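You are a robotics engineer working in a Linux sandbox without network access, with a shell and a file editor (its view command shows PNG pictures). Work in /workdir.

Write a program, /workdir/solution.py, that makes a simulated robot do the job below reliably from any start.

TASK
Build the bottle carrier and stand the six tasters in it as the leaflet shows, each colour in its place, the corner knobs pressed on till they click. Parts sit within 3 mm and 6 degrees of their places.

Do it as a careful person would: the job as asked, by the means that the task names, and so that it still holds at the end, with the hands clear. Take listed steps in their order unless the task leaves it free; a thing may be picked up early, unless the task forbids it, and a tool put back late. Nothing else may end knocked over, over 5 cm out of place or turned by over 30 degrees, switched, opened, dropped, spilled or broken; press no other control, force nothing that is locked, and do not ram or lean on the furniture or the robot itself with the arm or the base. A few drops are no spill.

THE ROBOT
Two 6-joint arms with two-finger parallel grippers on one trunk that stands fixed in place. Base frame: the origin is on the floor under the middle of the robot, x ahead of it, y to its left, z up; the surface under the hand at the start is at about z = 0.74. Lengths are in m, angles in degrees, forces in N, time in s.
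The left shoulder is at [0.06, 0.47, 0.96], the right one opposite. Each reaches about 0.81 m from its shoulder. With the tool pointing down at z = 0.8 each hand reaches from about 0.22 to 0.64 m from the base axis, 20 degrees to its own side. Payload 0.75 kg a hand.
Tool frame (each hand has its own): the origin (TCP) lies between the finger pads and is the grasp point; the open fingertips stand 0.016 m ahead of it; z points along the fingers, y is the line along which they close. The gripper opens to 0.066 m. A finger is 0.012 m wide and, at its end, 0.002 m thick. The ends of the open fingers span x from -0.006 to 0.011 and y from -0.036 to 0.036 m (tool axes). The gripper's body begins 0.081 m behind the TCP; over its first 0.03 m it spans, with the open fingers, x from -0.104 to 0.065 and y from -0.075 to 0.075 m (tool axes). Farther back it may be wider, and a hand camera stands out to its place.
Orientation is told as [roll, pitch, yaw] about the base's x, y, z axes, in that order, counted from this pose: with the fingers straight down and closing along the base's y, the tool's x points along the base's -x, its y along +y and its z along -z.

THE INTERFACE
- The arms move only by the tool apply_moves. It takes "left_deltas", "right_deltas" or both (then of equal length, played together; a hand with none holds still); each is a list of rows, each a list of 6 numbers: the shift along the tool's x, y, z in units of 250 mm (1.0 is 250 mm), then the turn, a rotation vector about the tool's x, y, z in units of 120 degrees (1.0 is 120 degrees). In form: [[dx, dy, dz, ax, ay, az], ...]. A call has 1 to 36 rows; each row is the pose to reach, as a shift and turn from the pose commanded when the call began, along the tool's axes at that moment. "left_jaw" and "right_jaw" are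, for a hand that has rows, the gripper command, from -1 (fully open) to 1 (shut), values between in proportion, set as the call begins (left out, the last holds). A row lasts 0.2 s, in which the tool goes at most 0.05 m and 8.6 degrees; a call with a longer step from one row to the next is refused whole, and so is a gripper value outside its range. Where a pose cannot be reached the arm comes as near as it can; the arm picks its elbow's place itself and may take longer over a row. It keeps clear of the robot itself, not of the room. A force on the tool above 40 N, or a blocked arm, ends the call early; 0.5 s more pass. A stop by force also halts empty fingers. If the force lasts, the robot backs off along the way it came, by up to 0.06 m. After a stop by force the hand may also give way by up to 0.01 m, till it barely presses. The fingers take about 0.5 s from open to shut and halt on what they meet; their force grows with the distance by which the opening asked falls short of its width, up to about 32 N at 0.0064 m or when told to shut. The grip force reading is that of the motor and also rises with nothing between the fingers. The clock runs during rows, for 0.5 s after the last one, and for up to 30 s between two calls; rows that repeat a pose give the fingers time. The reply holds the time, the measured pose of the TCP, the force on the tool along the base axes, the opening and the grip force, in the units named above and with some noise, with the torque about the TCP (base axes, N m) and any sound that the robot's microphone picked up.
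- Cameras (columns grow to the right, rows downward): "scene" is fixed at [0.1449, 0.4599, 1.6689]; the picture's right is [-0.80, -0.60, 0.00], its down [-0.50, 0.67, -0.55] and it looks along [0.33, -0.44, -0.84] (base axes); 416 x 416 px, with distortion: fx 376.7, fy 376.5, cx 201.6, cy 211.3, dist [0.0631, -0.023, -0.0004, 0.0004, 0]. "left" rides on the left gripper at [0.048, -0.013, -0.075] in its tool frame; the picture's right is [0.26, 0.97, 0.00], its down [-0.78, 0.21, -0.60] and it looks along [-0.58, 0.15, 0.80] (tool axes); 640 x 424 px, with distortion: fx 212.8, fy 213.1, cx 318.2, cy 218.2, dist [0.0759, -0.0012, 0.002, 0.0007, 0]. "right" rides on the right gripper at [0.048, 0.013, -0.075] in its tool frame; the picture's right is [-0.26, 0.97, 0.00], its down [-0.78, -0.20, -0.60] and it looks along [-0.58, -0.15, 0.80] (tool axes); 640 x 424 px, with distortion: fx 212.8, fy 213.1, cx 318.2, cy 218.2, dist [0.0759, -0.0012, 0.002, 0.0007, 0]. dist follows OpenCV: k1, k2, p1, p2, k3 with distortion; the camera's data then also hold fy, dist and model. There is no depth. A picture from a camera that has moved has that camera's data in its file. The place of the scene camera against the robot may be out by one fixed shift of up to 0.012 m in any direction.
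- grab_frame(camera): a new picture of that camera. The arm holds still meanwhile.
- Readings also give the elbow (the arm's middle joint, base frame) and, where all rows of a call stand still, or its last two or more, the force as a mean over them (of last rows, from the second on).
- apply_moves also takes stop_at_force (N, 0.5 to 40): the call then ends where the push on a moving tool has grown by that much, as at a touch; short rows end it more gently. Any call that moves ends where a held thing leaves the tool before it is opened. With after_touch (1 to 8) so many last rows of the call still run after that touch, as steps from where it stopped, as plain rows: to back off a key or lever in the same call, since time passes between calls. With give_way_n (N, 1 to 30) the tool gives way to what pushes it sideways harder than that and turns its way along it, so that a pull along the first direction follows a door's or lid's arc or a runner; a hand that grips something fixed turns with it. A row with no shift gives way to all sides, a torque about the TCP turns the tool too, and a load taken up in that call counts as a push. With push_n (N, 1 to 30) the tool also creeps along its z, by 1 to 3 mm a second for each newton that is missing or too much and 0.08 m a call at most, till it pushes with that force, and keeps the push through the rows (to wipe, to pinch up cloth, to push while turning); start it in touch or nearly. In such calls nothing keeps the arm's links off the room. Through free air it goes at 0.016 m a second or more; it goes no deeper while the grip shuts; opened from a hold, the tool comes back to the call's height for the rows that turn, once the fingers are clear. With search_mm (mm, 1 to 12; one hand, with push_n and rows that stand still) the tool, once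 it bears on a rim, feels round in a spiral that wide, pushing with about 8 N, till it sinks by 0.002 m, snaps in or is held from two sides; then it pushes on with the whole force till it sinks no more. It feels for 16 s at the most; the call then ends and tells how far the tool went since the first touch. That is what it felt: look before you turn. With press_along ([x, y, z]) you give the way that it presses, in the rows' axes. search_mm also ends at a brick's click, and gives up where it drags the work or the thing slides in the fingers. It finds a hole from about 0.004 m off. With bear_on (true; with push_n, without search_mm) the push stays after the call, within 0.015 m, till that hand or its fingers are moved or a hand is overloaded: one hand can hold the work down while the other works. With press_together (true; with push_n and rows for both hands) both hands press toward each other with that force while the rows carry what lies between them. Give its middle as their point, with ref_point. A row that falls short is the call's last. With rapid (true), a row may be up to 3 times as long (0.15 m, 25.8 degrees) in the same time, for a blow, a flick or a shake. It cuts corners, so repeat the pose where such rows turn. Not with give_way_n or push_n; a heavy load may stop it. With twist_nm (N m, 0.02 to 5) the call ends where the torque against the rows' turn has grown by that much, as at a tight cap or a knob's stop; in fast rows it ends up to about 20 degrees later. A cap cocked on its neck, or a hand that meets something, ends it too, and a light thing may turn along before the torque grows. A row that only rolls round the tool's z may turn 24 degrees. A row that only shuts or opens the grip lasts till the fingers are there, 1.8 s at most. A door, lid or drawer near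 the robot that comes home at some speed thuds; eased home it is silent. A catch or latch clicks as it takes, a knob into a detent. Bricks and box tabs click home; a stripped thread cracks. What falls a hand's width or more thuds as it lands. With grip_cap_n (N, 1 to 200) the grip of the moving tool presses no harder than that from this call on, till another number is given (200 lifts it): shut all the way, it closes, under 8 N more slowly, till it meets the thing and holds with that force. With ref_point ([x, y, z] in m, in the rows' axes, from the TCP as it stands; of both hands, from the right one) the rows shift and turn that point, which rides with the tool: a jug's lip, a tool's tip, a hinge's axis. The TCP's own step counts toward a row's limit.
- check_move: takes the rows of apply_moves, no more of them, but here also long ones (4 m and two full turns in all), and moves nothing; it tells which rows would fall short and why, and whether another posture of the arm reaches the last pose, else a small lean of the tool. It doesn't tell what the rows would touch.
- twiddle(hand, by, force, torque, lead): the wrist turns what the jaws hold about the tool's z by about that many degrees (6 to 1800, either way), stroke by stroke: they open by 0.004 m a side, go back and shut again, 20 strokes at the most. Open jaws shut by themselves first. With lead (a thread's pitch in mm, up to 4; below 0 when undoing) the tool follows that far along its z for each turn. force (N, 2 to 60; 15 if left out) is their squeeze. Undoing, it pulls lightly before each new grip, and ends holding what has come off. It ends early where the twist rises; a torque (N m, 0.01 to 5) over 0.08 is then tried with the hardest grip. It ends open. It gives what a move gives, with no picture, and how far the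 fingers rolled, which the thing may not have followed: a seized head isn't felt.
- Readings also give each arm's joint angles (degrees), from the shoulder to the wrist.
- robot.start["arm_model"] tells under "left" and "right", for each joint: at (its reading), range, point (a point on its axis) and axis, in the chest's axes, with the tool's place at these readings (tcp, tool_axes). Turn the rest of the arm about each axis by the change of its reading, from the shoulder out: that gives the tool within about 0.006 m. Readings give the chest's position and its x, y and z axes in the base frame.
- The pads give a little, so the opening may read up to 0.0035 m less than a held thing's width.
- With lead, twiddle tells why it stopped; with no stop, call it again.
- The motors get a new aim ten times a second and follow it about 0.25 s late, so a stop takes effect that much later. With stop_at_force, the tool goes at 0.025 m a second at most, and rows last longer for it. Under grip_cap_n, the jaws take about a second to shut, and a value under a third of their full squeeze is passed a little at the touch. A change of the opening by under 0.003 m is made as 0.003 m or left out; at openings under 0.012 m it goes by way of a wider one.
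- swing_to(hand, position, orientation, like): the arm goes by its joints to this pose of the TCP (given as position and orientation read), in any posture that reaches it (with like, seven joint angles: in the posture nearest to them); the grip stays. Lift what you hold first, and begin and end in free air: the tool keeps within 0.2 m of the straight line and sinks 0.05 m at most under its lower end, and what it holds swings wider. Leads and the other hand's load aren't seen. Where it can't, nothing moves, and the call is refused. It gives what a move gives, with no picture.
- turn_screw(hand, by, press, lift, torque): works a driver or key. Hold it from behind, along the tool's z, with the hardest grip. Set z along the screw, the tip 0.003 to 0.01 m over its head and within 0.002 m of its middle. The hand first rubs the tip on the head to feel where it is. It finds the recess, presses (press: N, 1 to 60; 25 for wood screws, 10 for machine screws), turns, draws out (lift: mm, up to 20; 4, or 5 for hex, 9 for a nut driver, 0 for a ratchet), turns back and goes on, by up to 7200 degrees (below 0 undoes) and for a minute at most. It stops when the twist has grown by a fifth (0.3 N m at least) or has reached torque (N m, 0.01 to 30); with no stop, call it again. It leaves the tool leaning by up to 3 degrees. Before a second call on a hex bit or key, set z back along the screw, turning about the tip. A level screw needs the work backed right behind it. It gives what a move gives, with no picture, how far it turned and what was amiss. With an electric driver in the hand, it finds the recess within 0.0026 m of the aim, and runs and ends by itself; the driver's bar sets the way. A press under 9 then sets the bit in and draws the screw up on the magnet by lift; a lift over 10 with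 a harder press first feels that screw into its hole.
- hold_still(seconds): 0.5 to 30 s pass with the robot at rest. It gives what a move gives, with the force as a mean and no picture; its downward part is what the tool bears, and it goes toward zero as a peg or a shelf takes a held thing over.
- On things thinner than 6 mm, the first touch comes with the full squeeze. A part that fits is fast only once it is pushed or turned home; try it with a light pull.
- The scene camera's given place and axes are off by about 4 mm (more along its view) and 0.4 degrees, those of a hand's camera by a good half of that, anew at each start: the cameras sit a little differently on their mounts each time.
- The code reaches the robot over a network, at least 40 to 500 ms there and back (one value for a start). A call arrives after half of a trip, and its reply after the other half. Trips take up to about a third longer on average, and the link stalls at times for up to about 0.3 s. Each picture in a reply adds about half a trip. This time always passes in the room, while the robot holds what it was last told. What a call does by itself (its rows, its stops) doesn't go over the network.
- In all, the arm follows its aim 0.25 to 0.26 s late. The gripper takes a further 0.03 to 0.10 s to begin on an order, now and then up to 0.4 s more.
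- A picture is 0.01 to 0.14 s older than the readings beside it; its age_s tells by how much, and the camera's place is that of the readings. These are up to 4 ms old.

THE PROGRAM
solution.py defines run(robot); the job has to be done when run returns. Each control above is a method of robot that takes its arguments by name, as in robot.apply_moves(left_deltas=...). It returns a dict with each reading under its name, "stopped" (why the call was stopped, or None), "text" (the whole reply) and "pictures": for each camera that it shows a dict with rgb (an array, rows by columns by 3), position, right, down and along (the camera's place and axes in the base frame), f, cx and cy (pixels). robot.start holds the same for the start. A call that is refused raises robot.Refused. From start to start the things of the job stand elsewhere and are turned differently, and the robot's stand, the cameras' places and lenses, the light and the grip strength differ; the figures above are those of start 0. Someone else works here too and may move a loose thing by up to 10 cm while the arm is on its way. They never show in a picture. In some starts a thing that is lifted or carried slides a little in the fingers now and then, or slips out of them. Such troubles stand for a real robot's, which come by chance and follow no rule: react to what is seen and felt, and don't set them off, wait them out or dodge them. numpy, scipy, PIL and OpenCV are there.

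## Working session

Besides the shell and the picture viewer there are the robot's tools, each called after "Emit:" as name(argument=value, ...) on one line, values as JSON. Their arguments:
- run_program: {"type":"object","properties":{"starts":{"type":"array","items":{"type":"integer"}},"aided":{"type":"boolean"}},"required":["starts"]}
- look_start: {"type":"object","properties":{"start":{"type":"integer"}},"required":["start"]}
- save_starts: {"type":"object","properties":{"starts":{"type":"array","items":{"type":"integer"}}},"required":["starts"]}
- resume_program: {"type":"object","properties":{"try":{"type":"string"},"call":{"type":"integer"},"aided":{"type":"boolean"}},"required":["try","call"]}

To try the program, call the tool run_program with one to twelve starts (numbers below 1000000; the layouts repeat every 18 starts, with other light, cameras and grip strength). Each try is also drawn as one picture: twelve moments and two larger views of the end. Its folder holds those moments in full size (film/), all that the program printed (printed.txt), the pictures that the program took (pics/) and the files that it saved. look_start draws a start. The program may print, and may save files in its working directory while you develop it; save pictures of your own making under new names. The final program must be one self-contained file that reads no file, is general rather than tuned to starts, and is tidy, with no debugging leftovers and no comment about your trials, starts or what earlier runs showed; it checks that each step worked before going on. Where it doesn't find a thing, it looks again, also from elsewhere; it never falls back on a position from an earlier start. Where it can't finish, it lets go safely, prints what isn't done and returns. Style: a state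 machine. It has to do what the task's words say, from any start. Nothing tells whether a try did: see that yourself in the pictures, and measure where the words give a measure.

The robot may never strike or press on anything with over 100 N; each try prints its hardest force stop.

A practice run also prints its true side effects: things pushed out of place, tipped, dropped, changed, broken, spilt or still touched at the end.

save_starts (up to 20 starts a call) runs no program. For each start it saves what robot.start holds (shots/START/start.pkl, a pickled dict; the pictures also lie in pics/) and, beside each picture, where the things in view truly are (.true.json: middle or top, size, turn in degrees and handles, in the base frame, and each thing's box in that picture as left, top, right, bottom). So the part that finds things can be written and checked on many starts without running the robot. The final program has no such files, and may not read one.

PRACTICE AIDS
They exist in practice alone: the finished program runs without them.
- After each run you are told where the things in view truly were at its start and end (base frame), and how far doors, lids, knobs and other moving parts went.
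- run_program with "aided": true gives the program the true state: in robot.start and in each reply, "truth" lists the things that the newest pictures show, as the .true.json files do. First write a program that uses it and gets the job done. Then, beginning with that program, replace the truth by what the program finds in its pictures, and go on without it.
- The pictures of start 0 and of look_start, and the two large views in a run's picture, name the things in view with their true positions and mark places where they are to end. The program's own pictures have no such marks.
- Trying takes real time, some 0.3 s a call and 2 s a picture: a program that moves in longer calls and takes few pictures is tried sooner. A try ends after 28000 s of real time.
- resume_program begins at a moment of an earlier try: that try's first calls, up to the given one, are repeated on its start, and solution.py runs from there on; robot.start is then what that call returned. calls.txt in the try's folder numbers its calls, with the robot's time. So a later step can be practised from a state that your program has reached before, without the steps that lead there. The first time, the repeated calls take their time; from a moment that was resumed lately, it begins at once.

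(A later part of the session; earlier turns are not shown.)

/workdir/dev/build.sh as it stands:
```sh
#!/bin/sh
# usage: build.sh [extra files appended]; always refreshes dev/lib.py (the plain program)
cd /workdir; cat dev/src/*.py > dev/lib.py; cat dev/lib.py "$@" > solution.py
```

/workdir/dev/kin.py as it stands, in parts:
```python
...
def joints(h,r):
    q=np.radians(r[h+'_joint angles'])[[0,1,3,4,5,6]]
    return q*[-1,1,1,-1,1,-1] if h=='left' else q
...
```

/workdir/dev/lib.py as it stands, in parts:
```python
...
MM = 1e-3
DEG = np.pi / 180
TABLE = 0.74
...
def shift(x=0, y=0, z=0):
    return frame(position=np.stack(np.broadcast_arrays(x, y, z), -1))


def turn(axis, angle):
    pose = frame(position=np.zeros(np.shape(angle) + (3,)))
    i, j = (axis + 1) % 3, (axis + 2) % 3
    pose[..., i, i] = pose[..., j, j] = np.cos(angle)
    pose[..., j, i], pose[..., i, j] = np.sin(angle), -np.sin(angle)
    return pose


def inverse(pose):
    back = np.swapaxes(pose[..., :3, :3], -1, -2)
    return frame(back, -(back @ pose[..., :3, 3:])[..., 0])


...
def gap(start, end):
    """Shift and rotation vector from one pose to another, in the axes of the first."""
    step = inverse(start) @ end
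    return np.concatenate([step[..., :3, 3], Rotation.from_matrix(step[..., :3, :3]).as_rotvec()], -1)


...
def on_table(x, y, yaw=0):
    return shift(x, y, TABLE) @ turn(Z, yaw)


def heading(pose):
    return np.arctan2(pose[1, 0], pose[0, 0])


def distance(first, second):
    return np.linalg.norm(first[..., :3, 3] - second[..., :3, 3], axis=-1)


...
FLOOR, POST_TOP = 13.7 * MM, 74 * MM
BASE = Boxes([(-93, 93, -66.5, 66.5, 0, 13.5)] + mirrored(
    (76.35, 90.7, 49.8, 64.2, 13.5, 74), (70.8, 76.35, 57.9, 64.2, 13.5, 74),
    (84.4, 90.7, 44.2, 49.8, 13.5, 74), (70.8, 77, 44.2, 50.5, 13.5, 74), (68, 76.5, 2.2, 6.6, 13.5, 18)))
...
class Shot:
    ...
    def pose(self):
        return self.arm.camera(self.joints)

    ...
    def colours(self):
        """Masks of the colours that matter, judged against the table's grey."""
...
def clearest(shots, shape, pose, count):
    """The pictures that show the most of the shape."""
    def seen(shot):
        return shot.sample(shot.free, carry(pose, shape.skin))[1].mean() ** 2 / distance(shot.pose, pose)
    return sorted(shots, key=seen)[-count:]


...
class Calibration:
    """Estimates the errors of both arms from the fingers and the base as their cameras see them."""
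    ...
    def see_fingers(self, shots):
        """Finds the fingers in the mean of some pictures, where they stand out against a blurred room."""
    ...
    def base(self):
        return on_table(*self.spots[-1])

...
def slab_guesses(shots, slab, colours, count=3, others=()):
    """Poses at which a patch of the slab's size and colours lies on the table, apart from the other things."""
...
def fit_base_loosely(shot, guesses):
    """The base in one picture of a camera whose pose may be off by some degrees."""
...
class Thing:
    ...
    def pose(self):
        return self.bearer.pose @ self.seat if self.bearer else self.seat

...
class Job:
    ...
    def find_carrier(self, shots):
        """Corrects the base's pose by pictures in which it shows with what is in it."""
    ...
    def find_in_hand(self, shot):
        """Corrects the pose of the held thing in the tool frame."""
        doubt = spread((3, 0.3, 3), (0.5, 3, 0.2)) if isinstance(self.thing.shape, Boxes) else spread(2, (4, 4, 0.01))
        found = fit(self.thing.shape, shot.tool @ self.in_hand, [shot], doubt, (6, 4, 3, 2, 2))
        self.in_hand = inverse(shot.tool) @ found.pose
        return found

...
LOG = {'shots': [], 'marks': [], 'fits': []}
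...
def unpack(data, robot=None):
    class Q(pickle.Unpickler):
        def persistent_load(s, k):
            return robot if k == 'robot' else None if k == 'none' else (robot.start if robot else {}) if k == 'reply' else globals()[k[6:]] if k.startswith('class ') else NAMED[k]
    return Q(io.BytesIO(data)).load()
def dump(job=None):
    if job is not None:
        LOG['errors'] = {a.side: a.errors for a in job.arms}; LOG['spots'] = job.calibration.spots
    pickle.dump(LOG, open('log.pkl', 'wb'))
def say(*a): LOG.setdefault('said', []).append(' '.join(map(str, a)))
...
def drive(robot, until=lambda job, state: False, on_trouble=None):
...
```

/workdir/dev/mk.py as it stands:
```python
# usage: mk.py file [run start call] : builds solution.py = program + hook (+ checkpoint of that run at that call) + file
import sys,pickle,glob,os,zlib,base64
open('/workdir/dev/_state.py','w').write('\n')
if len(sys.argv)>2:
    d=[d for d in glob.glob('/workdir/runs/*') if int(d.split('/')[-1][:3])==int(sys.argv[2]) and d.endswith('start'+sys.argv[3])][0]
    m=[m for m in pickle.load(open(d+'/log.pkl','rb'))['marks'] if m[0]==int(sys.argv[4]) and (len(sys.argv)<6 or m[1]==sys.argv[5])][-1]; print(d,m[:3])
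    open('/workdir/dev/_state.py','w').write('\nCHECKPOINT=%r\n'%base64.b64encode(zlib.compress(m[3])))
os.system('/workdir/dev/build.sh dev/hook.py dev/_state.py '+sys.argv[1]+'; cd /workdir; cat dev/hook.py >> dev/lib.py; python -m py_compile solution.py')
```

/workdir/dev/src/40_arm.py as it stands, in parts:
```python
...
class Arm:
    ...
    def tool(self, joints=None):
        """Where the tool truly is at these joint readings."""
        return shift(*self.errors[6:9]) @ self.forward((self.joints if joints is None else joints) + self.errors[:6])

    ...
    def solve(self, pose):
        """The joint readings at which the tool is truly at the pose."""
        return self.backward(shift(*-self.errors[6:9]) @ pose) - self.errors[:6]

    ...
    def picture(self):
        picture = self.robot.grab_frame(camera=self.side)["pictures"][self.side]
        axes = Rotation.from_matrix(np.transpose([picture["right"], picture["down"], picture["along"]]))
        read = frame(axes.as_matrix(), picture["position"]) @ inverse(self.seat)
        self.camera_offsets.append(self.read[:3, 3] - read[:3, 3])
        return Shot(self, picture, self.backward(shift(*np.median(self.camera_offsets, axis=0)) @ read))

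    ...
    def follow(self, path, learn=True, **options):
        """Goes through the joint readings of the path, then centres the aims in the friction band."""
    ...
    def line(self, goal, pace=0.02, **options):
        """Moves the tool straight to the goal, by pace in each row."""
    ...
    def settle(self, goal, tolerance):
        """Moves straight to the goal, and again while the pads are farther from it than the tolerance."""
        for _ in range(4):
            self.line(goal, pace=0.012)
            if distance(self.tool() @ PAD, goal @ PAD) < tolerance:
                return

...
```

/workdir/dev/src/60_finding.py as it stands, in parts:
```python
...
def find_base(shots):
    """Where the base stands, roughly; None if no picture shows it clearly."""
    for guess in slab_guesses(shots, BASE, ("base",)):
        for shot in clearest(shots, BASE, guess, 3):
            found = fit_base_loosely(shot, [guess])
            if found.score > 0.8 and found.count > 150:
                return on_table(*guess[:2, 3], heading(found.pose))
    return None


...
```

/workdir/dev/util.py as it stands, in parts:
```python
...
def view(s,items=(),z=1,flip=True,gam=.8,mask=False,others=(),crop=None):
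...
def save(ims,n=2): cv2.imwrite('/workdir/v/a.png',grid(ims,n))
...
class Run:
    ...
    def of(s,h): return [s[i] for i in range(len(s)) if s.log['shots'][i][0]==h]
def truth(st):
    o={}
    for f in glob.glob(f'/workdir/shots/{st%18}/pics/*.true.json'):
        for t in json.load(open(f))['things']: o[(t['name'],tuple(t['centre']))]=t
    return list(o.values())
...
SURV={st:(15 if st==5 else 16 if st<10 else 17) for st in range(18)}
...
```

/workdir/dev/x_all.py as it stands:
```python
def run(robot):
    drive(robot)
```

Emit:
run_program(starts=[0,3,12], aided=true)

```text
start 0: the program ran to its end; ended at 376 s after 110 calls; force stops 0; side effects: carrier end0 is still touched; picture: runs/019_start0/film.png
truly, at the start (base frame, m): carrier base middle [0.419, 0.043, 0.782], turned 22.0 degrees; side slat middle [0.332, 0.337, 0.765], turned -90.0 degrees; side slat middle [0.368, 0.337, 0.765], turned -90.0 degrees; side slat middle [0.404, 0.337, 0.765], turned -90.0 degrees; side slat middle [0.44, 0.337, 0.765], turned -90.0 degrees; long divider middle [0.476, 0.337, 0.772], turned -90.0 degrees; short divider middle [0.512, 0.336, 0.772], turned -90.0 degrees; short divider middle [0.548, 0.336, 0.772], turned -90.0 degrees; end board middle [0.584, 0.336, 0.78], turned -90.0 degrees; end board middle [0.62, 0.336, 0.78], turned -90.0 degrees; berry taster bottle middle [0.625, -0.239, 0.788], turned 167.0 degrees; ginger taster bottle middle [0.465, -0.302, 0.798], turned 130.0 degrees; lime taster bottle middle [0.544, -0.379, 0.798], turned 40.0 degrees; lime taster bottle middle [0.425, -0.23, 0.798], turned -108.0 degrees; ginger taster bottle middle [0.621, -0.387, 0.788], turned -149.0 degrees; berry taster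 bottle middle [0.286, -0.166, 0.788], turned 64.0 degrees
truly, at the end (base frame, m): carrier base middle [0.362, 0.04, 0.782], turned 60.0 degrees; side slat middle [0.331, 0.337, 0.765], turned -90.0 degrees; side slat middle [0.367, 0.337, 0.765], turned -90.0 degrees; side slat middle [0.403, 0.337, 0.765], turned -90.0 degrees; side slat middle [0.439, 0.337, 0.765], turned -90.0 degrees; long divider middle [0.475, 0.337, 0.772], turned -90.0 degrees; short divider middle [0.511, 0.336, 0.772], turned -90.0 degrees; short divider middle [0.547, 0.336, 0.772], turned -90.0 degrees; end board middle [0.405, 0.109, 0.864], turned -30.0 degrees; end board middle [0.619, 0.336, 0.78], turned -90.0 degrees; berry taster bottle middle [0.625, -0.239, 0.788], turned 167.0 degrees; ginger taster bottle middle [0.465, -0.302, 0.798], turned 130.0 degrees; lime taster bottle middle [0.544, -0.379, 0.798], turned 40.0 degrees; lime taster bottle middle [0.425, -0.23, 0.798], turned -108.0 degrees; ginger taster bottle middle [0.621, -0.387, 0.788], turned -149.0 degrees; berry taster bottle middle [0.286, -0.166, 0.788], turned 64.0 degrees

start 3: the program ran to its end; ended at 339 s after 110 calls; force stops 0; side effects: carrier end0 is still touched; picture: runs/019_start3/film.png
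truly, at the start (base frame, m): carrier base middle [0.478, 0.111, 0.782], turned 82.0 degrees; side slat middle [0.297, 0.428, 0.765], turned -90.0 degrees; side slat middle [0.333, 0.428, 0.765], turned -90.0 degrees; side slat middle [0.369, 0.428, 0.765], turned -90.0 degrees; side slat middle [0.405, 0.428, 0.765], turned -90.0 degrees; long divider middle [0.441, 0.428, 0.772], turned -90.0 degrees; short divider middle [0.477, 0.428, 0.772], turned -90.0 degrees; short divider middle [0.513, 0.429, 0.772], turned -90.0 degrees; end board middle [0.549, 0.429, 0.78], turned -90.0 degrees; end board middle [0.585, 0.429, 0.78], turned -90.0 degrees; berry taster bottle middle [0.623, -0.148, 0.788], turned 156.0 degrees; ginger taster bottle middle [0.308, -0.071, 0.788], turned -98.0 degrees; lime taster bottle middle [0.417, -0.075, 0.798], turned -34.0 degrees; lime taster bottle middle [0.557, 0.031, 0.762], turned -180.0 degrees; ginger taster bottle middle [0.543, -0.243, 0.798], turned 0.0 degrees; berry taster bottle middle [0.465, -0.239, 0.798], turned 103.0 degrees
truly, at the end (base frame, m): carrier base middle [0.332, 0.06, 0.782], turned 89.0 degrees; side slat middle [0.296, 0.429, 0.765], turned -90.0 degrees; side slat middle [0.332, 0.429, 0.765], turned -90.0 degrees; side slat middle [0.368, 0.428, 0.765], turned -90.0 degrees; side slat middle [0.404, 0.428, 0.765], turned -90.0 degrees; long divider middle [0.44, 0.428, 0.772], turned -90.0 degrees; short divider middle [0.476, 0.428, 0.772], turned -90.0 degrees; short divider middle [0.512, 0.428, 0.772], turned -90.0 degrees; end board middle [0.335, 0.141, 0.864], turned -1.0 degrees; end board middle [0.584, 0.428, 0.78], turned -90.0 degrees; berry taster bottle middle [0.623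, -0.148, 0.788], turned 156.0 degrees; ginger taster bottle middle [0.308, -0.071, 0.788], turned -98.0 degrees; lime taster bottle middle [0.417, -0.075, 0.798], turned -34.0 degrees; lime taster bottle middle [0.557, 0.031, 0.762], turned -180.0 degrees; ginger taster bottle middle [0.543, -0.243, 0.798], turned 0.0 degrees; berry taster bottle middle [0.465, -0.239, 0.798], turned 103.0 degrees

start 12: the program ran to its end; ended at 101 s after 37 calls; force stops 0; side effects: none; picture: runs/019_start12/film.png
truly, at the start (base frame, m): carrier base middle [0.479, 0.083, 0.782], turned 66.0 degrees; side slat middle [0.394, 0.339, 0.765], turned -87.0 degrees; side slat middle [0.43, 0.341, 0.765], turned -87.0 degrees; side slat middle [0.466, 0.343, 0.765], turned -87.0 degrees; side slat middle [0.502, 0.344, 0.765], turned -87.0 degrees; long divider middle [0.538, 0.346, 0.772], turned -87.0 degrees; short divider middle [0.574, 0.348, 0.772], turned -87.0 degrees; short divider middle [0.61, 0.35, 0.772], turned -87.0 degrees; end board middle [0.646, 0.352, 0.78], turned -87.0 degrees; end board middle [0.682, 0.354, 0.78], turned -87.0 degrees; berry taster bottle middle [0.408, -0.107, 0.788], turned -49.0 degrees; ginger taster bottle middle [0.523, -0.307, 0.798], turned 154.0 degrees; lime taster bottle middle [0.715, -0.306, 0.788], turned -165.0 degrees; lime taster bottle middle [0.56, -0.181, 0.798], turned -176.0 degrees; ginger taster bottle middle [0.647, -0.215, 0.798], turned 97.0 degrees; berry taster bottle middle [0.394, -0.186, 0.788], turned -169.0 degrees
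truly, at the end (base frame, m): carrier base middle [0.479, 0.083, 0.782], turned 66.0 degrees; side slat middle [0.394, 0.339, 0.765], turned -87.0 degrees; side slat middle [0.43, 0.341, 0.765], turned -87.0 degrees; side slat middle [0.466, 0.343, 0.765], turned -87.0 degrees; side slat middle [0.502, 0.344, 0.765], turned -87.0 degrees; long divider middle [0.538, 0.346, 0.772], turned -87.0 degrees; short divider middle [0.574, 0.348, 0.772], turned -87.0 degrees; short divider middle [0.61, 0.35, 0.772], turned -87.0 degrees; end board middle [0.646, 0.352, 0.78], turned -87.0 degrees; end board middle [0.682, 0.354, 0.78], turned -87.0 degrees; berry taster bottle middle [0.408, -0.107, 0.788], turned -49.0 degrees; ginger taster bottle middle [0.523, -0.307, 0.798], turned 154.0 degrees; lime taster bottle middle [0.715, -0.306, 0.788], turned -165.0 degrees; lime taster bottle middle [0.56, -0.181, 0.798], turned -176.0 degrees; ginger taster bottle middle [0.647, -0.215, 0.798], turned 97.0 degrees; berry taster bottle middle [0.394, -0.186, 0.788], turned -169.0 degrees
Traceback (most recent call last):
  File "solution.py", line 1463, in drive
    state = job.step(state) if hasattr(job, 'step') else state()
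                                                         ~~~~~^^
  File "solution.py", line 1317, in survey
    raise Trouble("the base doesn't show")
<run_path>.Trouble: the base doesn't show
```

```bash
cd /workdir && cat runs/019_start0/said.txt runs/019_start3/said.txt && ls runs/019_start12/pics | head -40
```

```text
[0 start  pic0]
[2 survey  pic0]
[64 place_base  pic29]
  find_carrier pic29 0.93 777 [-0.   0.  -0.   0.  -0.1 -0. ]
[100 choose  pic42]
[100 pick end board pic42]
  find_again pic42 0.97 101 [-1.   0.2 -0.8  0.   0.3 -0.2]
  find_again pic43 0.90 216 [ 0.4 -0.  -0.4  0.1  0.1 -0.1]
[108 bring end board pic44]
  find_in_hand pic44 0.90 76 [-0.3 -0.  -0.4  0.3  1.   0.1]
  find_carrier pic44 0.94 454 [ 0.  -0.4 -0.   0.1  0.1 -0. ]
[110 insert end board pic45]
[0 start  pic0]
[2 survey  pic0]
[64 place_base  pic29]
  find_carrier pic29 0.91 780 [ 0.2  0.3  0.3  0.1 -0.   0.1]
[100 choose  pic42]
[100 pick end board pic42]
  find_again pic42 0.92 106 [-0.4  0.5 -0.5  0.1  0.  -0.3]
  find_again pic43 0.86 222 [ 0.3  0.  -0.1  0.2  0.1 -0.1]
[108 bring end board pic44]
  find_in_hand pic44 0.94 76 [ 0.3 -0.   0.3  0.2  0.4  0.1]
  find_carrier pic44 0.89 426 [-0.1 -0.4  0.5  0.1  0.1 -0.1]
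[110 insert end board pic45]
000_left.json
000_left.png
000_right.json
000_right.png
000_scene.json
000_scene.png
005_left.json
005_left.png
008_left.json
008_left.png
011_left.json
011_left.png
014_left.json
014_left.png
017_left.json
017_left.png
019_left.json
019_left.png
023_right.json
023_right.png
026_right.json
026_right.png
029_right.json
029_right.png
032_right.json
032_right.png
035_right.json
035_right.png
038_right.json
038_right.png
040_right.json
040_right.png
043_right.json
043_right.png
045_right.json
045_right.png
048_right.json
048_right.png
051_right.json
051_right.png
```

View /workdir/runs/019_start0/film.png

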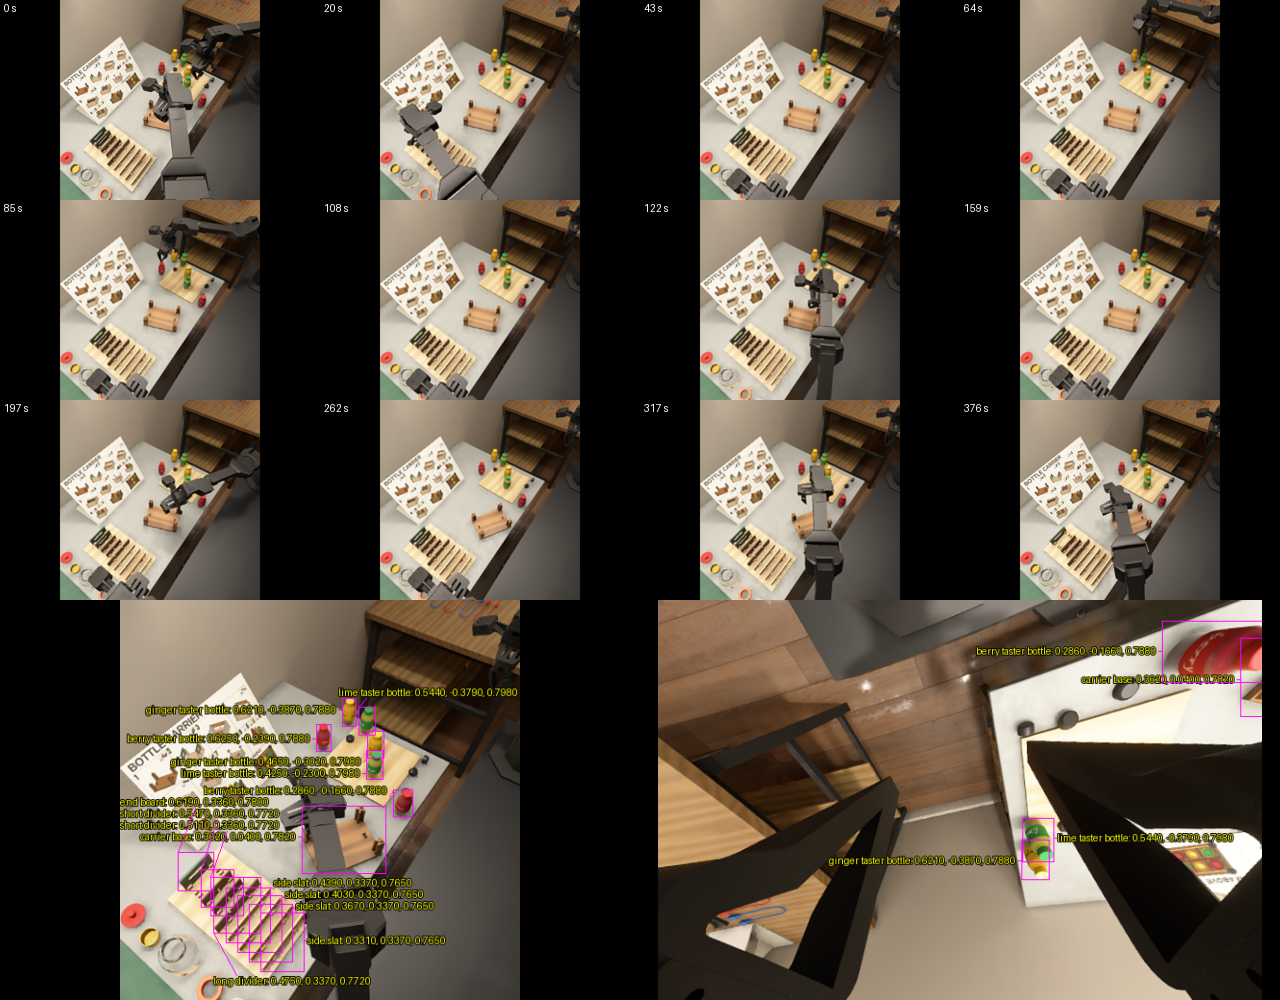

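```bash
cd /workdir/dev && cat >> util.py <<'E'
def job_at(R,call=None,state=None):
    m=[m for m in R.log['marks'] if (call is None or m[0]==call) and (state is None or m[1]==state)][-1]
    return unpack(m[3])[0]
E
python - <<'E'
from util import *
R=Run(19,12); L=R.of('left'); T=[t for t in truth(12) if 'base' in t['name']][0]; print(T['centre'],T['yaw'])
ims=[]
for g in slab_guesses(L,BASE,("base",)):
    print(g[:2,3],heading(g)/DEG,[(s.number,round(f.score,2),f.count) for s in clearest(L,BASE,g,3) for f in [fit_base_loosely(s,[g])]])
B=on_table(*T['centre'][:2],T['yaw']*DEG)
def cl(s):
    im=np.zeros(s.rgb.shape,np.uint8)+40
    for n,c in dict(table=(200,200,200),base=(0,110,220),wood=(100,220,220)).items(): im[s.colours[n]]=c
    return np.ascontiguousarray(im[::-1,::-1])
for s in L[3:6]: ims+=[view(s,[(BASE,B)]),cl(s)]
save(ims,2)
E
```

```text
[0.479, 0.083, 0.782] 66.0
[0.47 0.07] 94.99999999999999 [(5, np.float32(0.4), 877), (2, np.float32(0.45), 1050), (3, np.float32(0.32), 984)]
[0.49 0.09] 160.0 [(2, np.float32(0.42), 1042), (3, np.float32(0.38), 844), (5, np.float32(0.35), 1072)]
[ 0.31 -0.34] 90.0 [(5, np.float32(0.28), 33), (3, np.float32(0.39), 519), (2, np.float32(0.32), 757)]
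```

View /workdir/v/a.png

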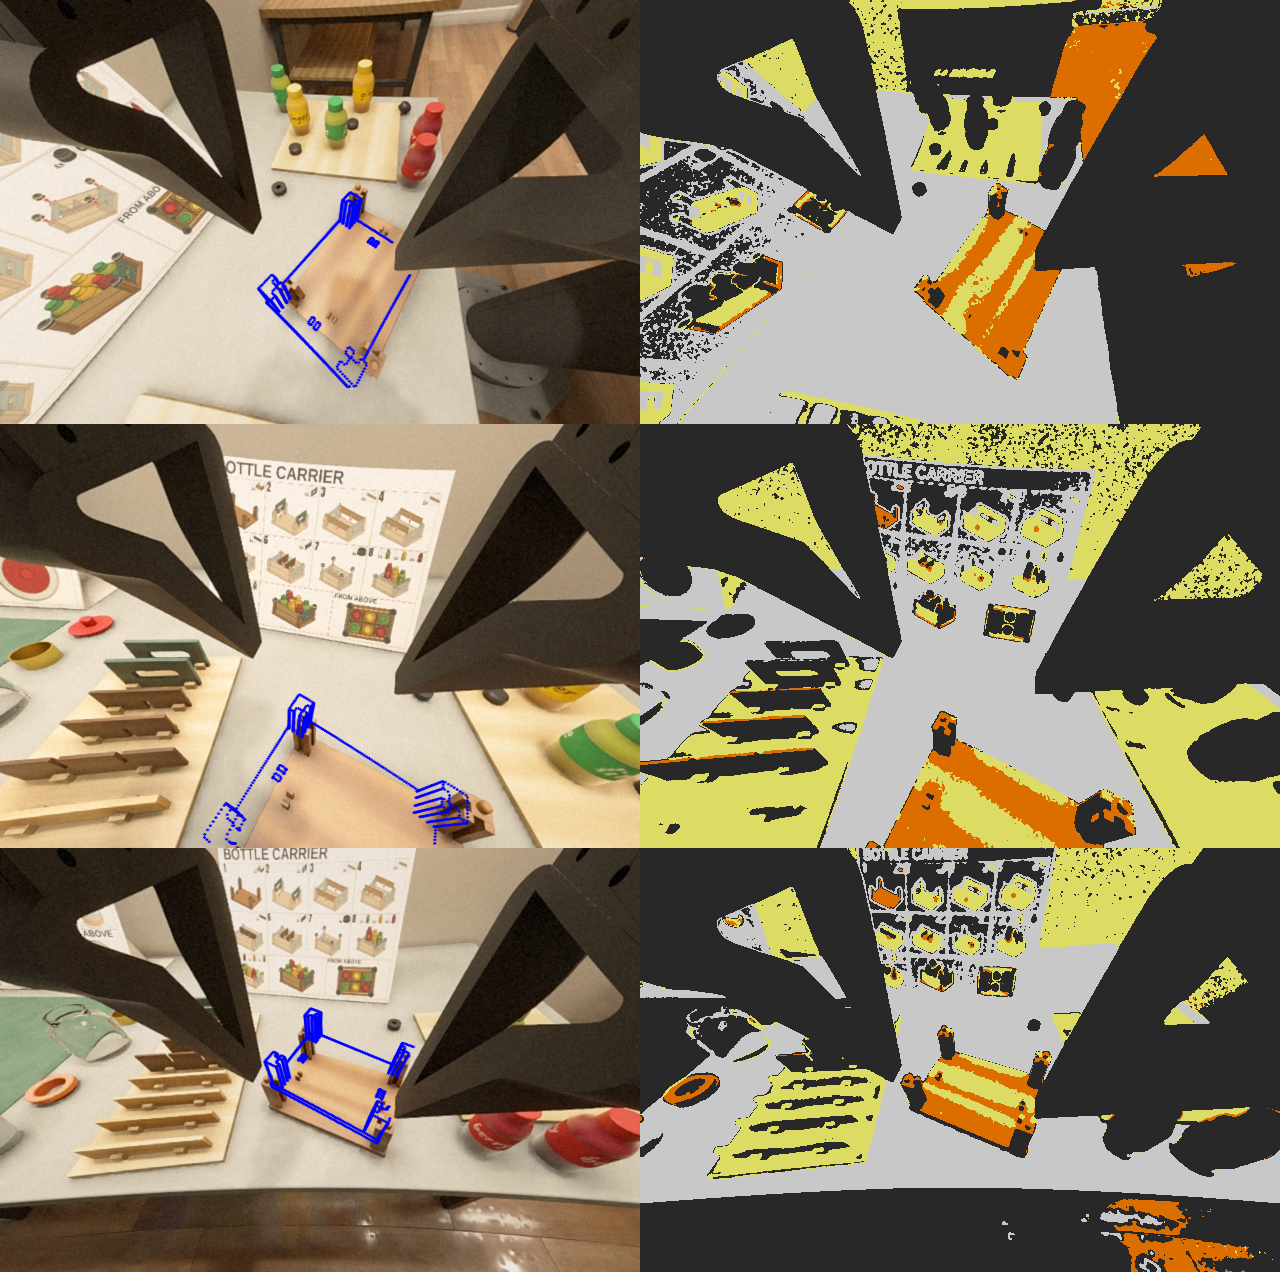

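```bash
cd /workdir && python - <<'E'
p='dev/src/60_finding.py'; s=open(p).read()
s=s.replace('''        for shot in clearest(shots, BASE, guess, 3):
            found = fit_base_loosely(shot, [guess])
''','''        for shot in clearest(shots, BASE, guess, 3)[::-1]:
            own = slab_guesses([shot], BASE, ("base",), 1)[0]
            found = fit_base_loosely(shot, own @ turn(Z, np.array([0, 15, -15, 30, -30, 90, 60, -60]) * DEG))
''')
s=s.replace("if found.score > 0.8 and found.count > 150:\n                return","if found.score > 0.8 and found.count > 150 and distance(found.pose, guess) < 0.08:\n                return")
open(p,'w').write(s)
E
python dev/mk.py dev/x_all.py; cd dev; cat > t_fb.py <<'E'
from util import *
for st in map(int,sys.argv[1:]):
    R=Run(19 if st==12 else SURV[st],st,final=False); L=R.of('left')[:6]; a=L[0].arm
    for s in L: s.arm=a
    a.errors=np.zeros(15); Calibration([a]).see_fingers(L)
    T=[t for t in truth(st) if 'base' in t['name']][0]; t=time.time(); B=find_base(L)
    print(st,None if B is None else ((B[:2,3]-T['centre'][:2])*1e3,round((heading(B)/DEG-T['yaw']+90)%180-90)),f'{time.time()-t:.0f}s')
E
export OMP_NUM_THREADS=1; python t_fb.py 12 0 1 2 3 4 5 6 7 & python t_fb.py 8 9 10 11 13 14 15 16 17; wait
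python - <<'E'
from util import *
ims=[]
for st in (0,3):
    R=Run(19,st); j=job_at(R); s=R[44]
    ims.append(view(s,[(BASE,j.scene.base.pose),(j.thing.shape,s.tool@j.in_hand)],z=1.5,others=[(j.thing.shape,s.tool@j.in_hand)]))
    print(gap(inverse(j.leg.grip.hold),j.in_hand)*U)
save(ims,2)
E
```

```text
12 (array([-14., -18.]), 3) 1s
0 (array([-9., -8.]), -1) 1s
1 (array([ 4., 14.]), 1) 1s
2 (array([  0., -15.]), -1) 1s
3 (array([-3., -1.]), 0) 1s
4 (array([-5., -3.]), 2) 1s
5 (array([-8., 44.]), -5) 7s
6 (array([-3.,  4.]), 2) 9s
7 (array([ 3., -6.]), -2) 4s
8 (array([10., -1.]), 1) 1s
9 (array([ 1., -4.]), 1) 1s
10 (array([ 0., 29.]), 0) 1s
11 (array([ 3., 12.]), 5) 4s
13 (array([-14., -18.]), 1) 1s
14 (array([5., 4.]), -1) 1s
15 (array([12.,  9.]), 2) 1s
16 None 27s
17 (array([-15.,  -1.]), -1) 4s
[-0.82 -0.01 -0.17  0.27  1.03  0.08]
[ 0.59 -0.02  0.77  0.2   0.43  0.11]
```

View /workdir/v/a.png

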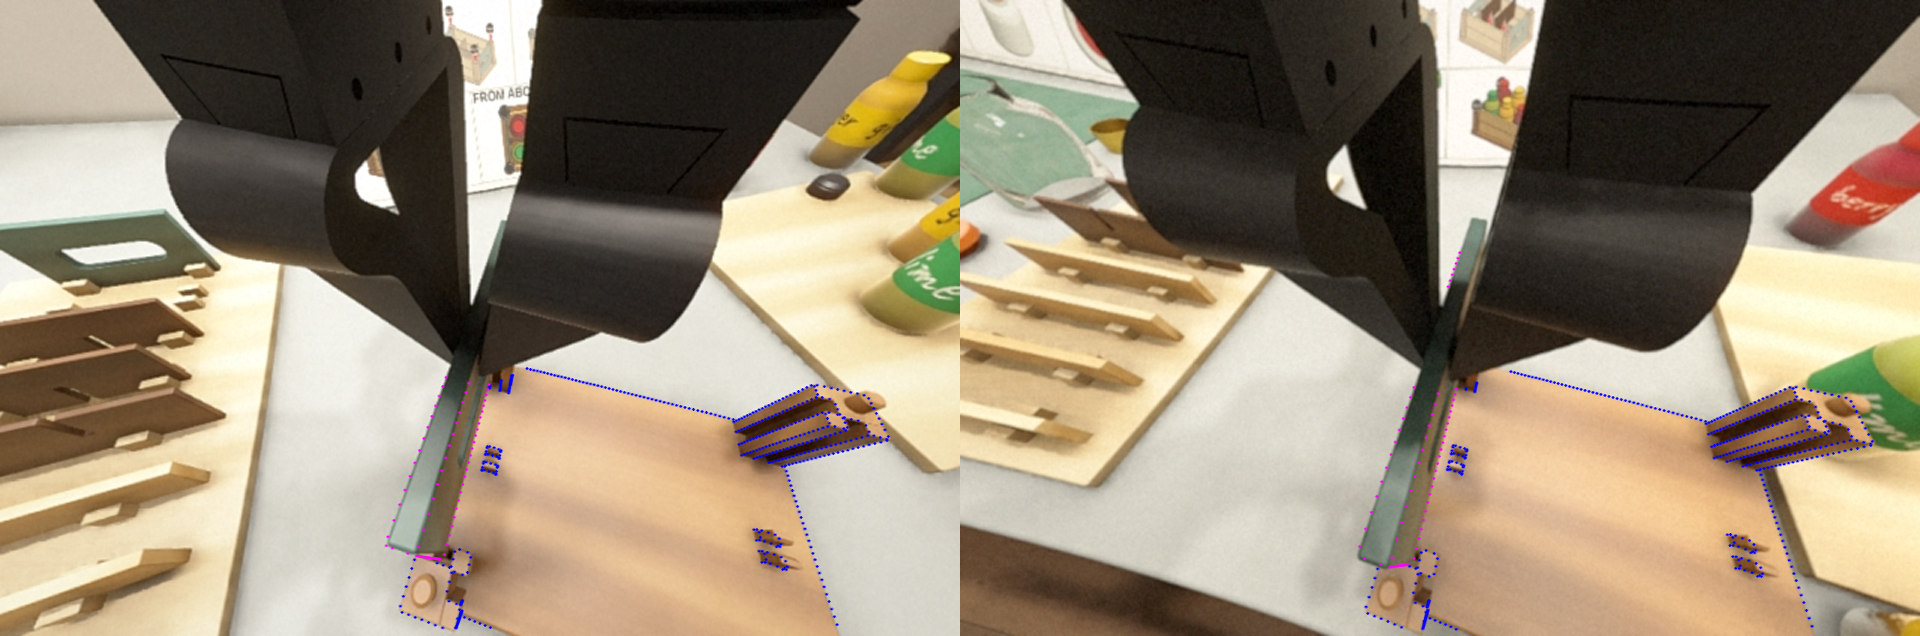

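```bash
cd /workdir && cat >> dev/src/40_arm.py <<'E'

    def take_aim(self, entry, point, tolerance, lift):
        """Poises the tool over the entry pose, so that a dip of the shoulder alone takes the point through it.

        Only the waist turns smoothly; the other joints move in small jumps, so they are drawn back and set anew
        till they happen to stop well. tolerance is the error allowed in each of the point's six axes.
        """
        target = self.solve(entry)
        slopes = gap(self.tool(target) @ point, self.tool(target + 1e-4 * np.eye(6)) @ point) / 1e-4
        rise = slopes[:, :3] @ (entry @ point)[Z, :3]
        slopes = (slopes - np.outer(rise / rise[1], slopes[1])) / tolerance
        self.follow([target + np.eye(6)[1] * lift / rise[1]])
        for count in range(14):
            miss = (self.joints - target) @ slopes
            if np.linalg.norm(miss) < 1 + count / 14:
                break
            cures = []
            for joint in (0, 2, 3, 4, 5):
                step = np.zeros(6)
                step[[0, joint]] = np.linalg.lstsq(slopes[[0, joint]].T, -miss, rcond=None)[0] * (1 if joint else 2)
                cures.append((np.linalg.norm(miss + step @ slopes) + 0.45 * (joint > 0), joint, step))
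            _, joint, step = min(cures, key=lambda cure: cure[0])
            back = np.eye(6)[joint] * np.sign(rise[joint]) * np.random.uniform(0.7, 1.3) * DEG * (joint > 0)
            self.follow([self.joints + step + back, self.joints + step])
        self.tries = count
        return target, rise[1], slopes
E
cat > dev/x_peck.py <<'E'
def run(robot):
    job=drive(robot,lambda j,s:s=='insert'); a=job.left; th=job.thing
    foot=shift(z=-th.shape.half[Z])
    tol=np.array([.4*MM,.3*MM,9,1.5*DEG,1*DEG,.3*MM/th.shape.half[X]])
    for dx,dy in [(0,0),(0,.5),(0,-.5),(0,.9),(0,-.9),(.8,0),(-.8,0),(0,1.3),(0,-1.3),(0,0)]:
        E=job.scene.base.pose@job.goal; E=shift(z=TABLE+POST_TOP-(E@foot)[2,3])@E
        n0=a.robot.n
        q,rise,sl=a.take_aim(E@shift(dx*MM,dy*MM)@inverse(job.in_hand),job.in_hand@foot,tol,.012)
        m0=((a.joints-q)@sl*tol*U)
        s=a.picture(); job.find_in_hand(s); job.find_carrier([s])
        E2=job.scene.base.pose@job.goal; E2=shift(z=TABLE+POST_TOP-(E2@foot)[2,3])@E2
        t=a.joints.copy(); t[1]+=-(gap(E2@foot,a.tool()@job.in_hand@foot)[2])/rise
        m1=gap(E2@foot,a.tool(t)@job.in_hand@foot)*U
        q0=a.joints.copy(); t[1]-=.007/rise; f0=np.array(a.reply['left_wrist_force'])
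        a.follow(np.linspace(q0,t,5)[1:],learn=False); f=np.array(a.reply['left_wrist_force'])-f0
        dq=(a.joints-t)/DEG; h0=job.in_hand; b0=job.scene.base.pose
        s=a.picture(); job.find_in_hand(s); job.find_carrier([s])
        say('PECK',dx,dy,'tries',a.tries,'miss',m0[[0,1,5]],'seen',m1[[0,1,3,4,5]],'dq',dq,'F',f,'\n    now',gap(E2@foot,a.tool()@job.in_hand@foot)*U)
        t=a.joints.copy(); t[1]=q0[1]; a.follow([t])
    dump(job); open('said.txt', 'w').write('\n'.join(LOG.get('said', [])) + '\n')
E
python dev/mk.py dev/x_peck.py 19 0 110
```

```text
/workdir/runs/019_start0 (110, 'insert', 45)
```

Emit:
resume_program(try="runs/019_start0", call=110, aided=true)

```text
start 0: the program ran to its end; ended at 551 s after 106 calls; force stops 0; side effects: carrier end0 is still touched; picture: runs/020_start0/film.png
truly, at the start (base frame, m): carrier base middle [0.419, 0.043, 0.782], turned 22.0 degrees; side slat middle [0.332, 0.337, 0.765], turned -90.0 degrees; side slat middle [0.368, 0.337, 0.765], turned -90.0 degrees; side slat middle [0.404, 0.337, 0.765], turned -90.0 degrees; side slat middle [0.44, 0.337, 0.765], turned -90.0 degrees; long divider middle [0.476, 0.337, 0.772], turned -90.0 degrees; short divider middle [0.512, 0.336, 0.772], turned -90.0 degrees; short divider middle [0.548, 0.336, 0.772], turned -90.0 degrees; end board middle [0.584, 0.336, 0.78], turned -90.0 degrees; end board middle [0.62, 0.336, 0.78], turned -90.0 degrees; berry taster bottle middle [0.625, -0.239, 0.788], turned 167.0 degrees; ginger taster bottle middle [0.465, -0.302, 0.798], turned 130.0 degrees; lime taster bottle middle [0.544, -0.379, 0.798], turned 40.0 degrees; lime taster bottle middle [0.425, -0.23, 0.798], turned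 -108.0 degrees; ginger taster bottle middle [0.621, -0.387, 0.788], turned -149.0 degrees; berry taster bottle middle [0.286, -0.166, 0.788], turned 64.0 degrees
truly, at the end (base frame, m): carrier base middle [0.362, 0.042, 0.782], turned 60.0 degrees; side slat middle [0.331, 0.337, 0.765], turned -90.0 degrees; side slat middle [0.367, 0.337, 0.765], turned -90.0 degrees; side slat middle [0.403, 0.337, 0.765], turned -90.0 degrees; side slat middle [0.439, 0.337, 0.765], turned -90.0 degrees; long divider middle [0.475, 0.337, 0.772], turned -90.0 degrees; short divider middle [0.511, 0.336, 0.772], turned -90.0 degrees; short divider middle [0.547, 0.336, 0.772], turned -90.0 degrees; end board middle [0.404, 0.109, 0.857], turned -30.0 degrees; end board middle [0.619, 0.336, 0.78], turned -90.0 degrees; berry taster bottle middle [0.625, -0.239, 0.788], turned 167.0 degrees; ginger taster bottle middle [0.465, -0.302, 0.798], turned 130.0 degrees; lime taster bottle middle [0.544, -0.379, 0.798], turned 40.0 degrees; lime taster bottle middle [0.425, -0.23, 0.798], turned -108.0 degrees; ginger taster bottle middle [0.621, -0.387, 0.788], turned -149.0 degrees; berry taster bottle middle [0.286, -0.166, 0.788], turned 64.0 degrees
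```

```bash
cd /workdir; cat $(ls -d runs/* | tail -1)/said.txt
```

```text
  find_in_hand pic0 0.96 76 [ 0.5 -0.   0.4  0.   0.2  0.1]
  find_carrier pic0 0.93 417 [-0.2  0.2 -0.  -0.   0.  -0. ]
  find_in_hand pic1 0.92 74 [ 0.4 -0.1  0.7 -0.1 -1.   0. ]
  find_carrier pic1 0.93 414 [ 0.  -0.3  0.1 -0.   0.1  0. ]
PECK 0 0 tries 3 miss [ 0.43  0.09 -0.05] seen [ 0.47 -0.1  -0.01  0.11  0.03] dq [-0.    0.02 -0.15 -0.11  0.29  0.01] F [-1.   2.7 -1.1] 
    now [-1.17 -0.01 -5.76  0.07  0.06  0.1 ]
  find_in_hand pic2 0.95 72 [ 0.6  0.   0.7  0.1 -0.8 -0. ]
  find_carrier pic2 0.93 418 [ 0.2  0.3  0.1 -0.  -0.1 -0.1]
  find_in_hand pic3 0.91 74 [-0.6 -0.1 -0.1 -0.   0.7  0. ]
  find_carrier pic3 0.94 413 [-0.5 -0.3 -0.2 -0.   0.1  0.1]
PECK 0 0.5 tries 6 miss [0.27 0.19 0.  ] seen [ 0.68  0.94  0.25 -0.9   0.08] dq [-0.01 -0.21 -0.04 -0.09 -0.12  0.01] F [-3.1  3.7  0.3] 
    now [-1.18  0.62 -5.17  0.29  0.28  0.11]
  find_in_hand pic4 0.95 73 [ 0.5  0.   0.7  0.  -1.3 -0. ]
  find_carrier pic4 0.94 420 [ 0.2 -0.   0.  -0.  -0.  -0. ]
  find_in_hand pic5 0.95 72 [-0.1  0.1 -0.2  0.3 -0.2 -0. ]
  find_carrier pic5 0.93 420 [ 0.1  0.2  0.1  0.   0.  -0.1]
PECK 0 -0.5 tries 4 miss [-0.04  0.18 -0.18] seen [ 0.94 -0.06  0.27 -1.16 -0.19] dq [-0.04 -0.21 -0.1   0.    0.04 -0.05] F [-6.2  5.6  0.7] 
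    now [-0.19  0.08 -5.01  0.74 -0.8  -0.19]
  find_in_hand pic6 0.79 75 [ 0.3  0.   0.3  0.1 -0.8 -0. ]
  find_carrier pic6 0.94 433 [-0.2  0.4 -0.2 -0.  -0.  -0.1]
  find_in_hand pic7 0.92 72 [-0.3 -0.  -0.1  0.   0.8  0. ]
  find_carrier pic7 0.95 427 [-0.4 -0.4  0.1 -0.   0.   0.3]
PECK 0 0.9 tries 1 miss [-0.23 -0.14  0.13] seen [-0.09  0.66  0.17 -0.87  0.21] dq [-0.03 -0.28 -0.1  -0.02 -0.05 -0.01] F [-3.1  2.8  1.8] 
    now [-1.42  0.44 -4.25  0.28  0.33  0.23]
  find_in_hand pic8 0.87 72 [ 0.5  0.   0.  -0.  -0.6 -0. ]
  find_carrier pic8 0.93 431 [-0.1  0.1  0.   0.  -0.  -0.1]
  find_in_hand pic9 0.93 72 [-0.5 -0.  -0.2  0.1  0.5  0. ]
  find_carrier pic9 0.94 428 [-0.3 -0.8 -0.1 -0.1  0.1  0.4]
PECK 0 -0.9 tries 6 miss [ 0.39  0.22 -0.12] seen [ 0.81 -0.71 -0.02 -0.71 -0.  ] dq [-0.03 -0.29  0.04  0.12  0.07 -0.07] F [-5.3  3.7  0.4] 
    now [-1.77  0.03 -4.98  0.34  0.41  0.02]
  find_in_hand pic10 0.96 73 [ 0.3 -0.   0.1 -0.2 -0.3 -0. ]
  find_carrier pic10 0.93 436 [-0.   0.4 -0.   0.1 -0.  -0.1]
  find_in_hand pic11 0.94 72 [-0.3 -0.  -0.1 -0.   0.4  0. ]
  find_carrier pic11 0.93 427 [ 0.2 -0.1  0.1  0.   0.  -0. ]
PECK 0.8 0 tries 6 miss [-0.21 -0.03  0.04] seen [ 0.48 -0.15 -0.23 -0.19  0.14] dq [ 0.01 -0.21  0.1   0.05 -0.31  0.02] F [ 0.  -0.2 -0.5] 
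    now [-0.77  0.31 -5.85 -0.08  0.58  0.14]
  find_in_hand pic12 0.94 73 [-0.1 -0.  -0.1 -0.2  0.1  0. ]
  find_carrier pic12 0.93 426 [-0.3  0.2 -0.1 -0.  -0.1 -0.2]
  find_in_hand pic13 0.92 74 [-0.4  0.   0.1 -0.   1.2 -0. ]
  find_carrier pic13 0.88 427 [-0.5 -0.7 -0.1 -0.   0.   0.5]
PECK -0.8 0 tries 9 miss [-0.22  0.22  0.15] seen [-1.61 -0.2   0.08  0.25  0.34] dq [ 0.06 -0.43  0.02 -0.06 -0.27 -0.  ] F [-0.1  0.1  0.4] 
    now [-2.41 -0.01 -3.33  0.02  1.58  0.41]
  find_in_hand pic14 0.94 73 [ 0.4  0.   0.4 -0.1 -1.3 -0. ]
  find_carrier pic14 0.93 422 [-0.1  0.1  0.2  0.  -0.1 -0. ]
  find_in_hand pic15 0.91 74 [-0.2 -0.1 -0.  -0.2  0.1 -0. ]
  find_carrier pic15 0.93 416 [ 0.2 -0.2  0.   0.   0.  -0. ]
PECK 0 1.3 tries 11 miss [-0.02  0.32  0.11] seen [ 0.83  1.51  0.18 -1.43  0.08] dq [-0.01 -0.39 -0.07 -0.28 -0.12  0.09] F [-1.4  1.1 -0.6] 
    now [ 0.17  0.17 -3.35 -0.16 -1.04  0.06]
  find_in_hand pic16 0.90 73 [ 0.2  0.   0.1  0.1 -0.1 -0. ]
  find_carrier pic16 0.94 431 [ 0.   0.1  0.  -0.  -0.   0. ]
  find_in_hand pic17 0.91 74 [-0.5  0.  -0.6  0.2  1.   0. ]
  find_carrier pic17 0.94 427 [-0.2 -0.5 -0.1  0.   0.1  0.3]
PECK 0 -1.3 tries 6 miss [-0.22  0.05 -0.26] seen [-0.01 -1.13  0.28 -0.15 -0.29] dq [ 0.05 -0.41 -0.02  0.09 -0.03  0.03] F [-1.1  0.8 -1.2] 
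    now [-1.58 -0.02 -4.09  0.64  1.21 -0.25]
  find_in_hand pic18 0.92 73 [ 0.5  0.   0.6 -0.1 -1.  -0. ]
  find_carrier pic18 0.94 425 [-0.2  0.3 -0.1 -0.  -0.  -0.1]
  find_in_hand pic19 0.77 72 [-0.2  0.3 -1.1  0.7  0.3 -0. ]
  find_carrier pic19 0.93 423 [ 0.1 -0.2 -0.1  0.   0.  -0. ]
PECK 0 0 tries 4 miss [-0.31 -0.24  0.03] seen [ 0.1  -0.42  0.07 -0.83  0.11] dq [-0.06 -0.57 -0.02 -0.03 -0.21  0.05] F [-2.9  3.5  2.4] 
    now [-0.04 -0.56 -3.24  0.72 -0.56 -0.02]
```

```bash
cd /workdir && cat > dev/x_peck.py <<'E'
def run(robot):
    job=drive(robot,lambda j,s:s=='insert'); a=job.left; th=job.thing
    foot=shift(z=-th.shape.half[Z])
    def entry():
        E=job.scene.base.pose@job.goal; return shift(z=TABLE+POST_TOP-(E@foot)[2,3])@E
    for dx,dy in [(0,0),(0,1.6),(0,-1.6),(1.6,0),(-1.6,0),(0,2.2),(0,-2.2),(2.2,0),(-2.2,0),(0,3),(0,-3),(3,0),(0,0)]:
        try:
            a.settle(entry()@shift(dx*MM,dy*MM,4*MM)@inverse(job.in_hand),.6*MM)
            s=a.picture(); job.find_in_hand(s); job.find_carrier([s])
            m1=gap(entry()@foot,a.tool()@job.in_hand@foot)*U; f0=np.array(a.reply['left_wrist_force']); h0=job.in_hand; b0=job.scene.base.pose
            a.line(entry()@shift(dx*MM,dy*MM,-9*MM)@inverse(job.in_hand),pace=.003,learn=False); f=np.array(a.reply['left_wrist_force'])-f0
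            s=a.picture(); r=job.find_in_hand(s); job.find_carrier([s])
            say('PECK',dx,dy,'seen',m1[[0,1,2,5]].round(1),'F',f[2].round(1),'now',(gap(entry()@foot,a.tool()@job.in_hand@foot)*U).round(1),'slip',(gap(h0,job.in_hand)*U)[[0,2,4]].round(1),'base',(gap(b0,job.scene.base.pose)*U)[[0,1,5]].round(1),round(r.score,2))
        except Trouble as e: say('PECK',dx,dy,e)
        a.line(shift(z=.02)@a.tool())
    dump(job); open('said.txt', 'w').write('\n'.join(LOG.get('said', [])) + '\n')
E
python dev/mk.py dev/x_peck.py 19 0 110
```

```text
/workdir/runs/019_start0 (110, 'insert', 45)
```

Emit:
resume_program(try="runs/019_start0", call=110, aided=true)

```text
start 0: the program ran to its end; ended at 532 s after 101 calls; force stops 0; side effects: carrier end0 is still touched; picture: runs/021_start0/film.png
truly, at the start (base frame, m): carrier base middle [0.419, 0.043, 0.782], turned 22.0 degrees; side slat middle [0.332, 0.337, 0.765], turned -90.0 degrees; side slat middle [0.368, 0.337, 0.765], turned -90.0 degrees; side slat middle [0.404, 0.337, 0.765], turned -90.0 degrees; side slat middle [0.44, 0.337, 0.765], turned -90.0 degrees; long divider middle [0.476, 0.337, 0.772], turned -90.0 degrees; short divider middle [0.512, 0.336, 0.772], turned -90.0 degrees; short divider middle [0.548, 0.336, 0.772], turned -90.0 degrees; end board middle [0.584, 0.336, 0.78], turned -90.0 degrees; end board middle [0.62, 0.336, 0.78], turned -90.0 degrees; berry taster bottle middle [0.625, -0.239, 0.788], turned 167.0 degrees; ginger taster bottle middle [0.465, -0.302, 0.798], turned 130.0 degrees; lime taster bottle middle [0.544, -0.379, 0.798], turned 40.0 degrees; lime taster bottle middle [0.425, -0.23, 0.798], turned -108.0 degrees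; ginger taster bottle middle [0.621, -0.387, 0.788], turned -149.0 degrees; berry taster bottle middle [0.286, -0.166, 0.788], turned 64.0 degrees
truly, at the end (base frame, m): carrier base middle [0.363, 0.041, 0.782], turned 60.0 degrees; side slat middle [0.331, 0.337, 0.765], turned -90.0 degrees; side slat middle [0.367, 0.337, 0.765], turned -90.0 degrees; side slat middle [0.403, 0.337, 0.765], turned -90.0 degrees; side slat middle [0.439, 0.337, 0.765], turned -90.0 degrees; long divider middle [0.475, 0.337, 0.772], turned -90.0 degrees; short divider middle [0.511, 0.336, 0.772], turned -90.0 degrees; short divider middle [0.547, 0.336, 0.772], turned -90.0 degrees; end board middle [0.405, 0.107, 0.865], turned -31.0 degrees; end board middle [0.619, 0.336, 0.78], turned -90.0 degrees; berry taster bottle middle [0.625, -0.239, 0.788], turned 167.0 degrees; ginger taster bottle middle [0.465, -0.302, 0.798], turned 130.0 degrees; lime taster bottle middle [0.544, -0.379, 0.798], turned 40.0 degrees; lime taster bottle middle [0.425, -0.23, 0.798], turned -108.0 degrees; ginger taster bottle middle [0.621, -0.387, 0.788], turned -149.0 degrees; berry taster bottle middle [0.286, -0.166, 0.788], turned 64.0 degrees
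```

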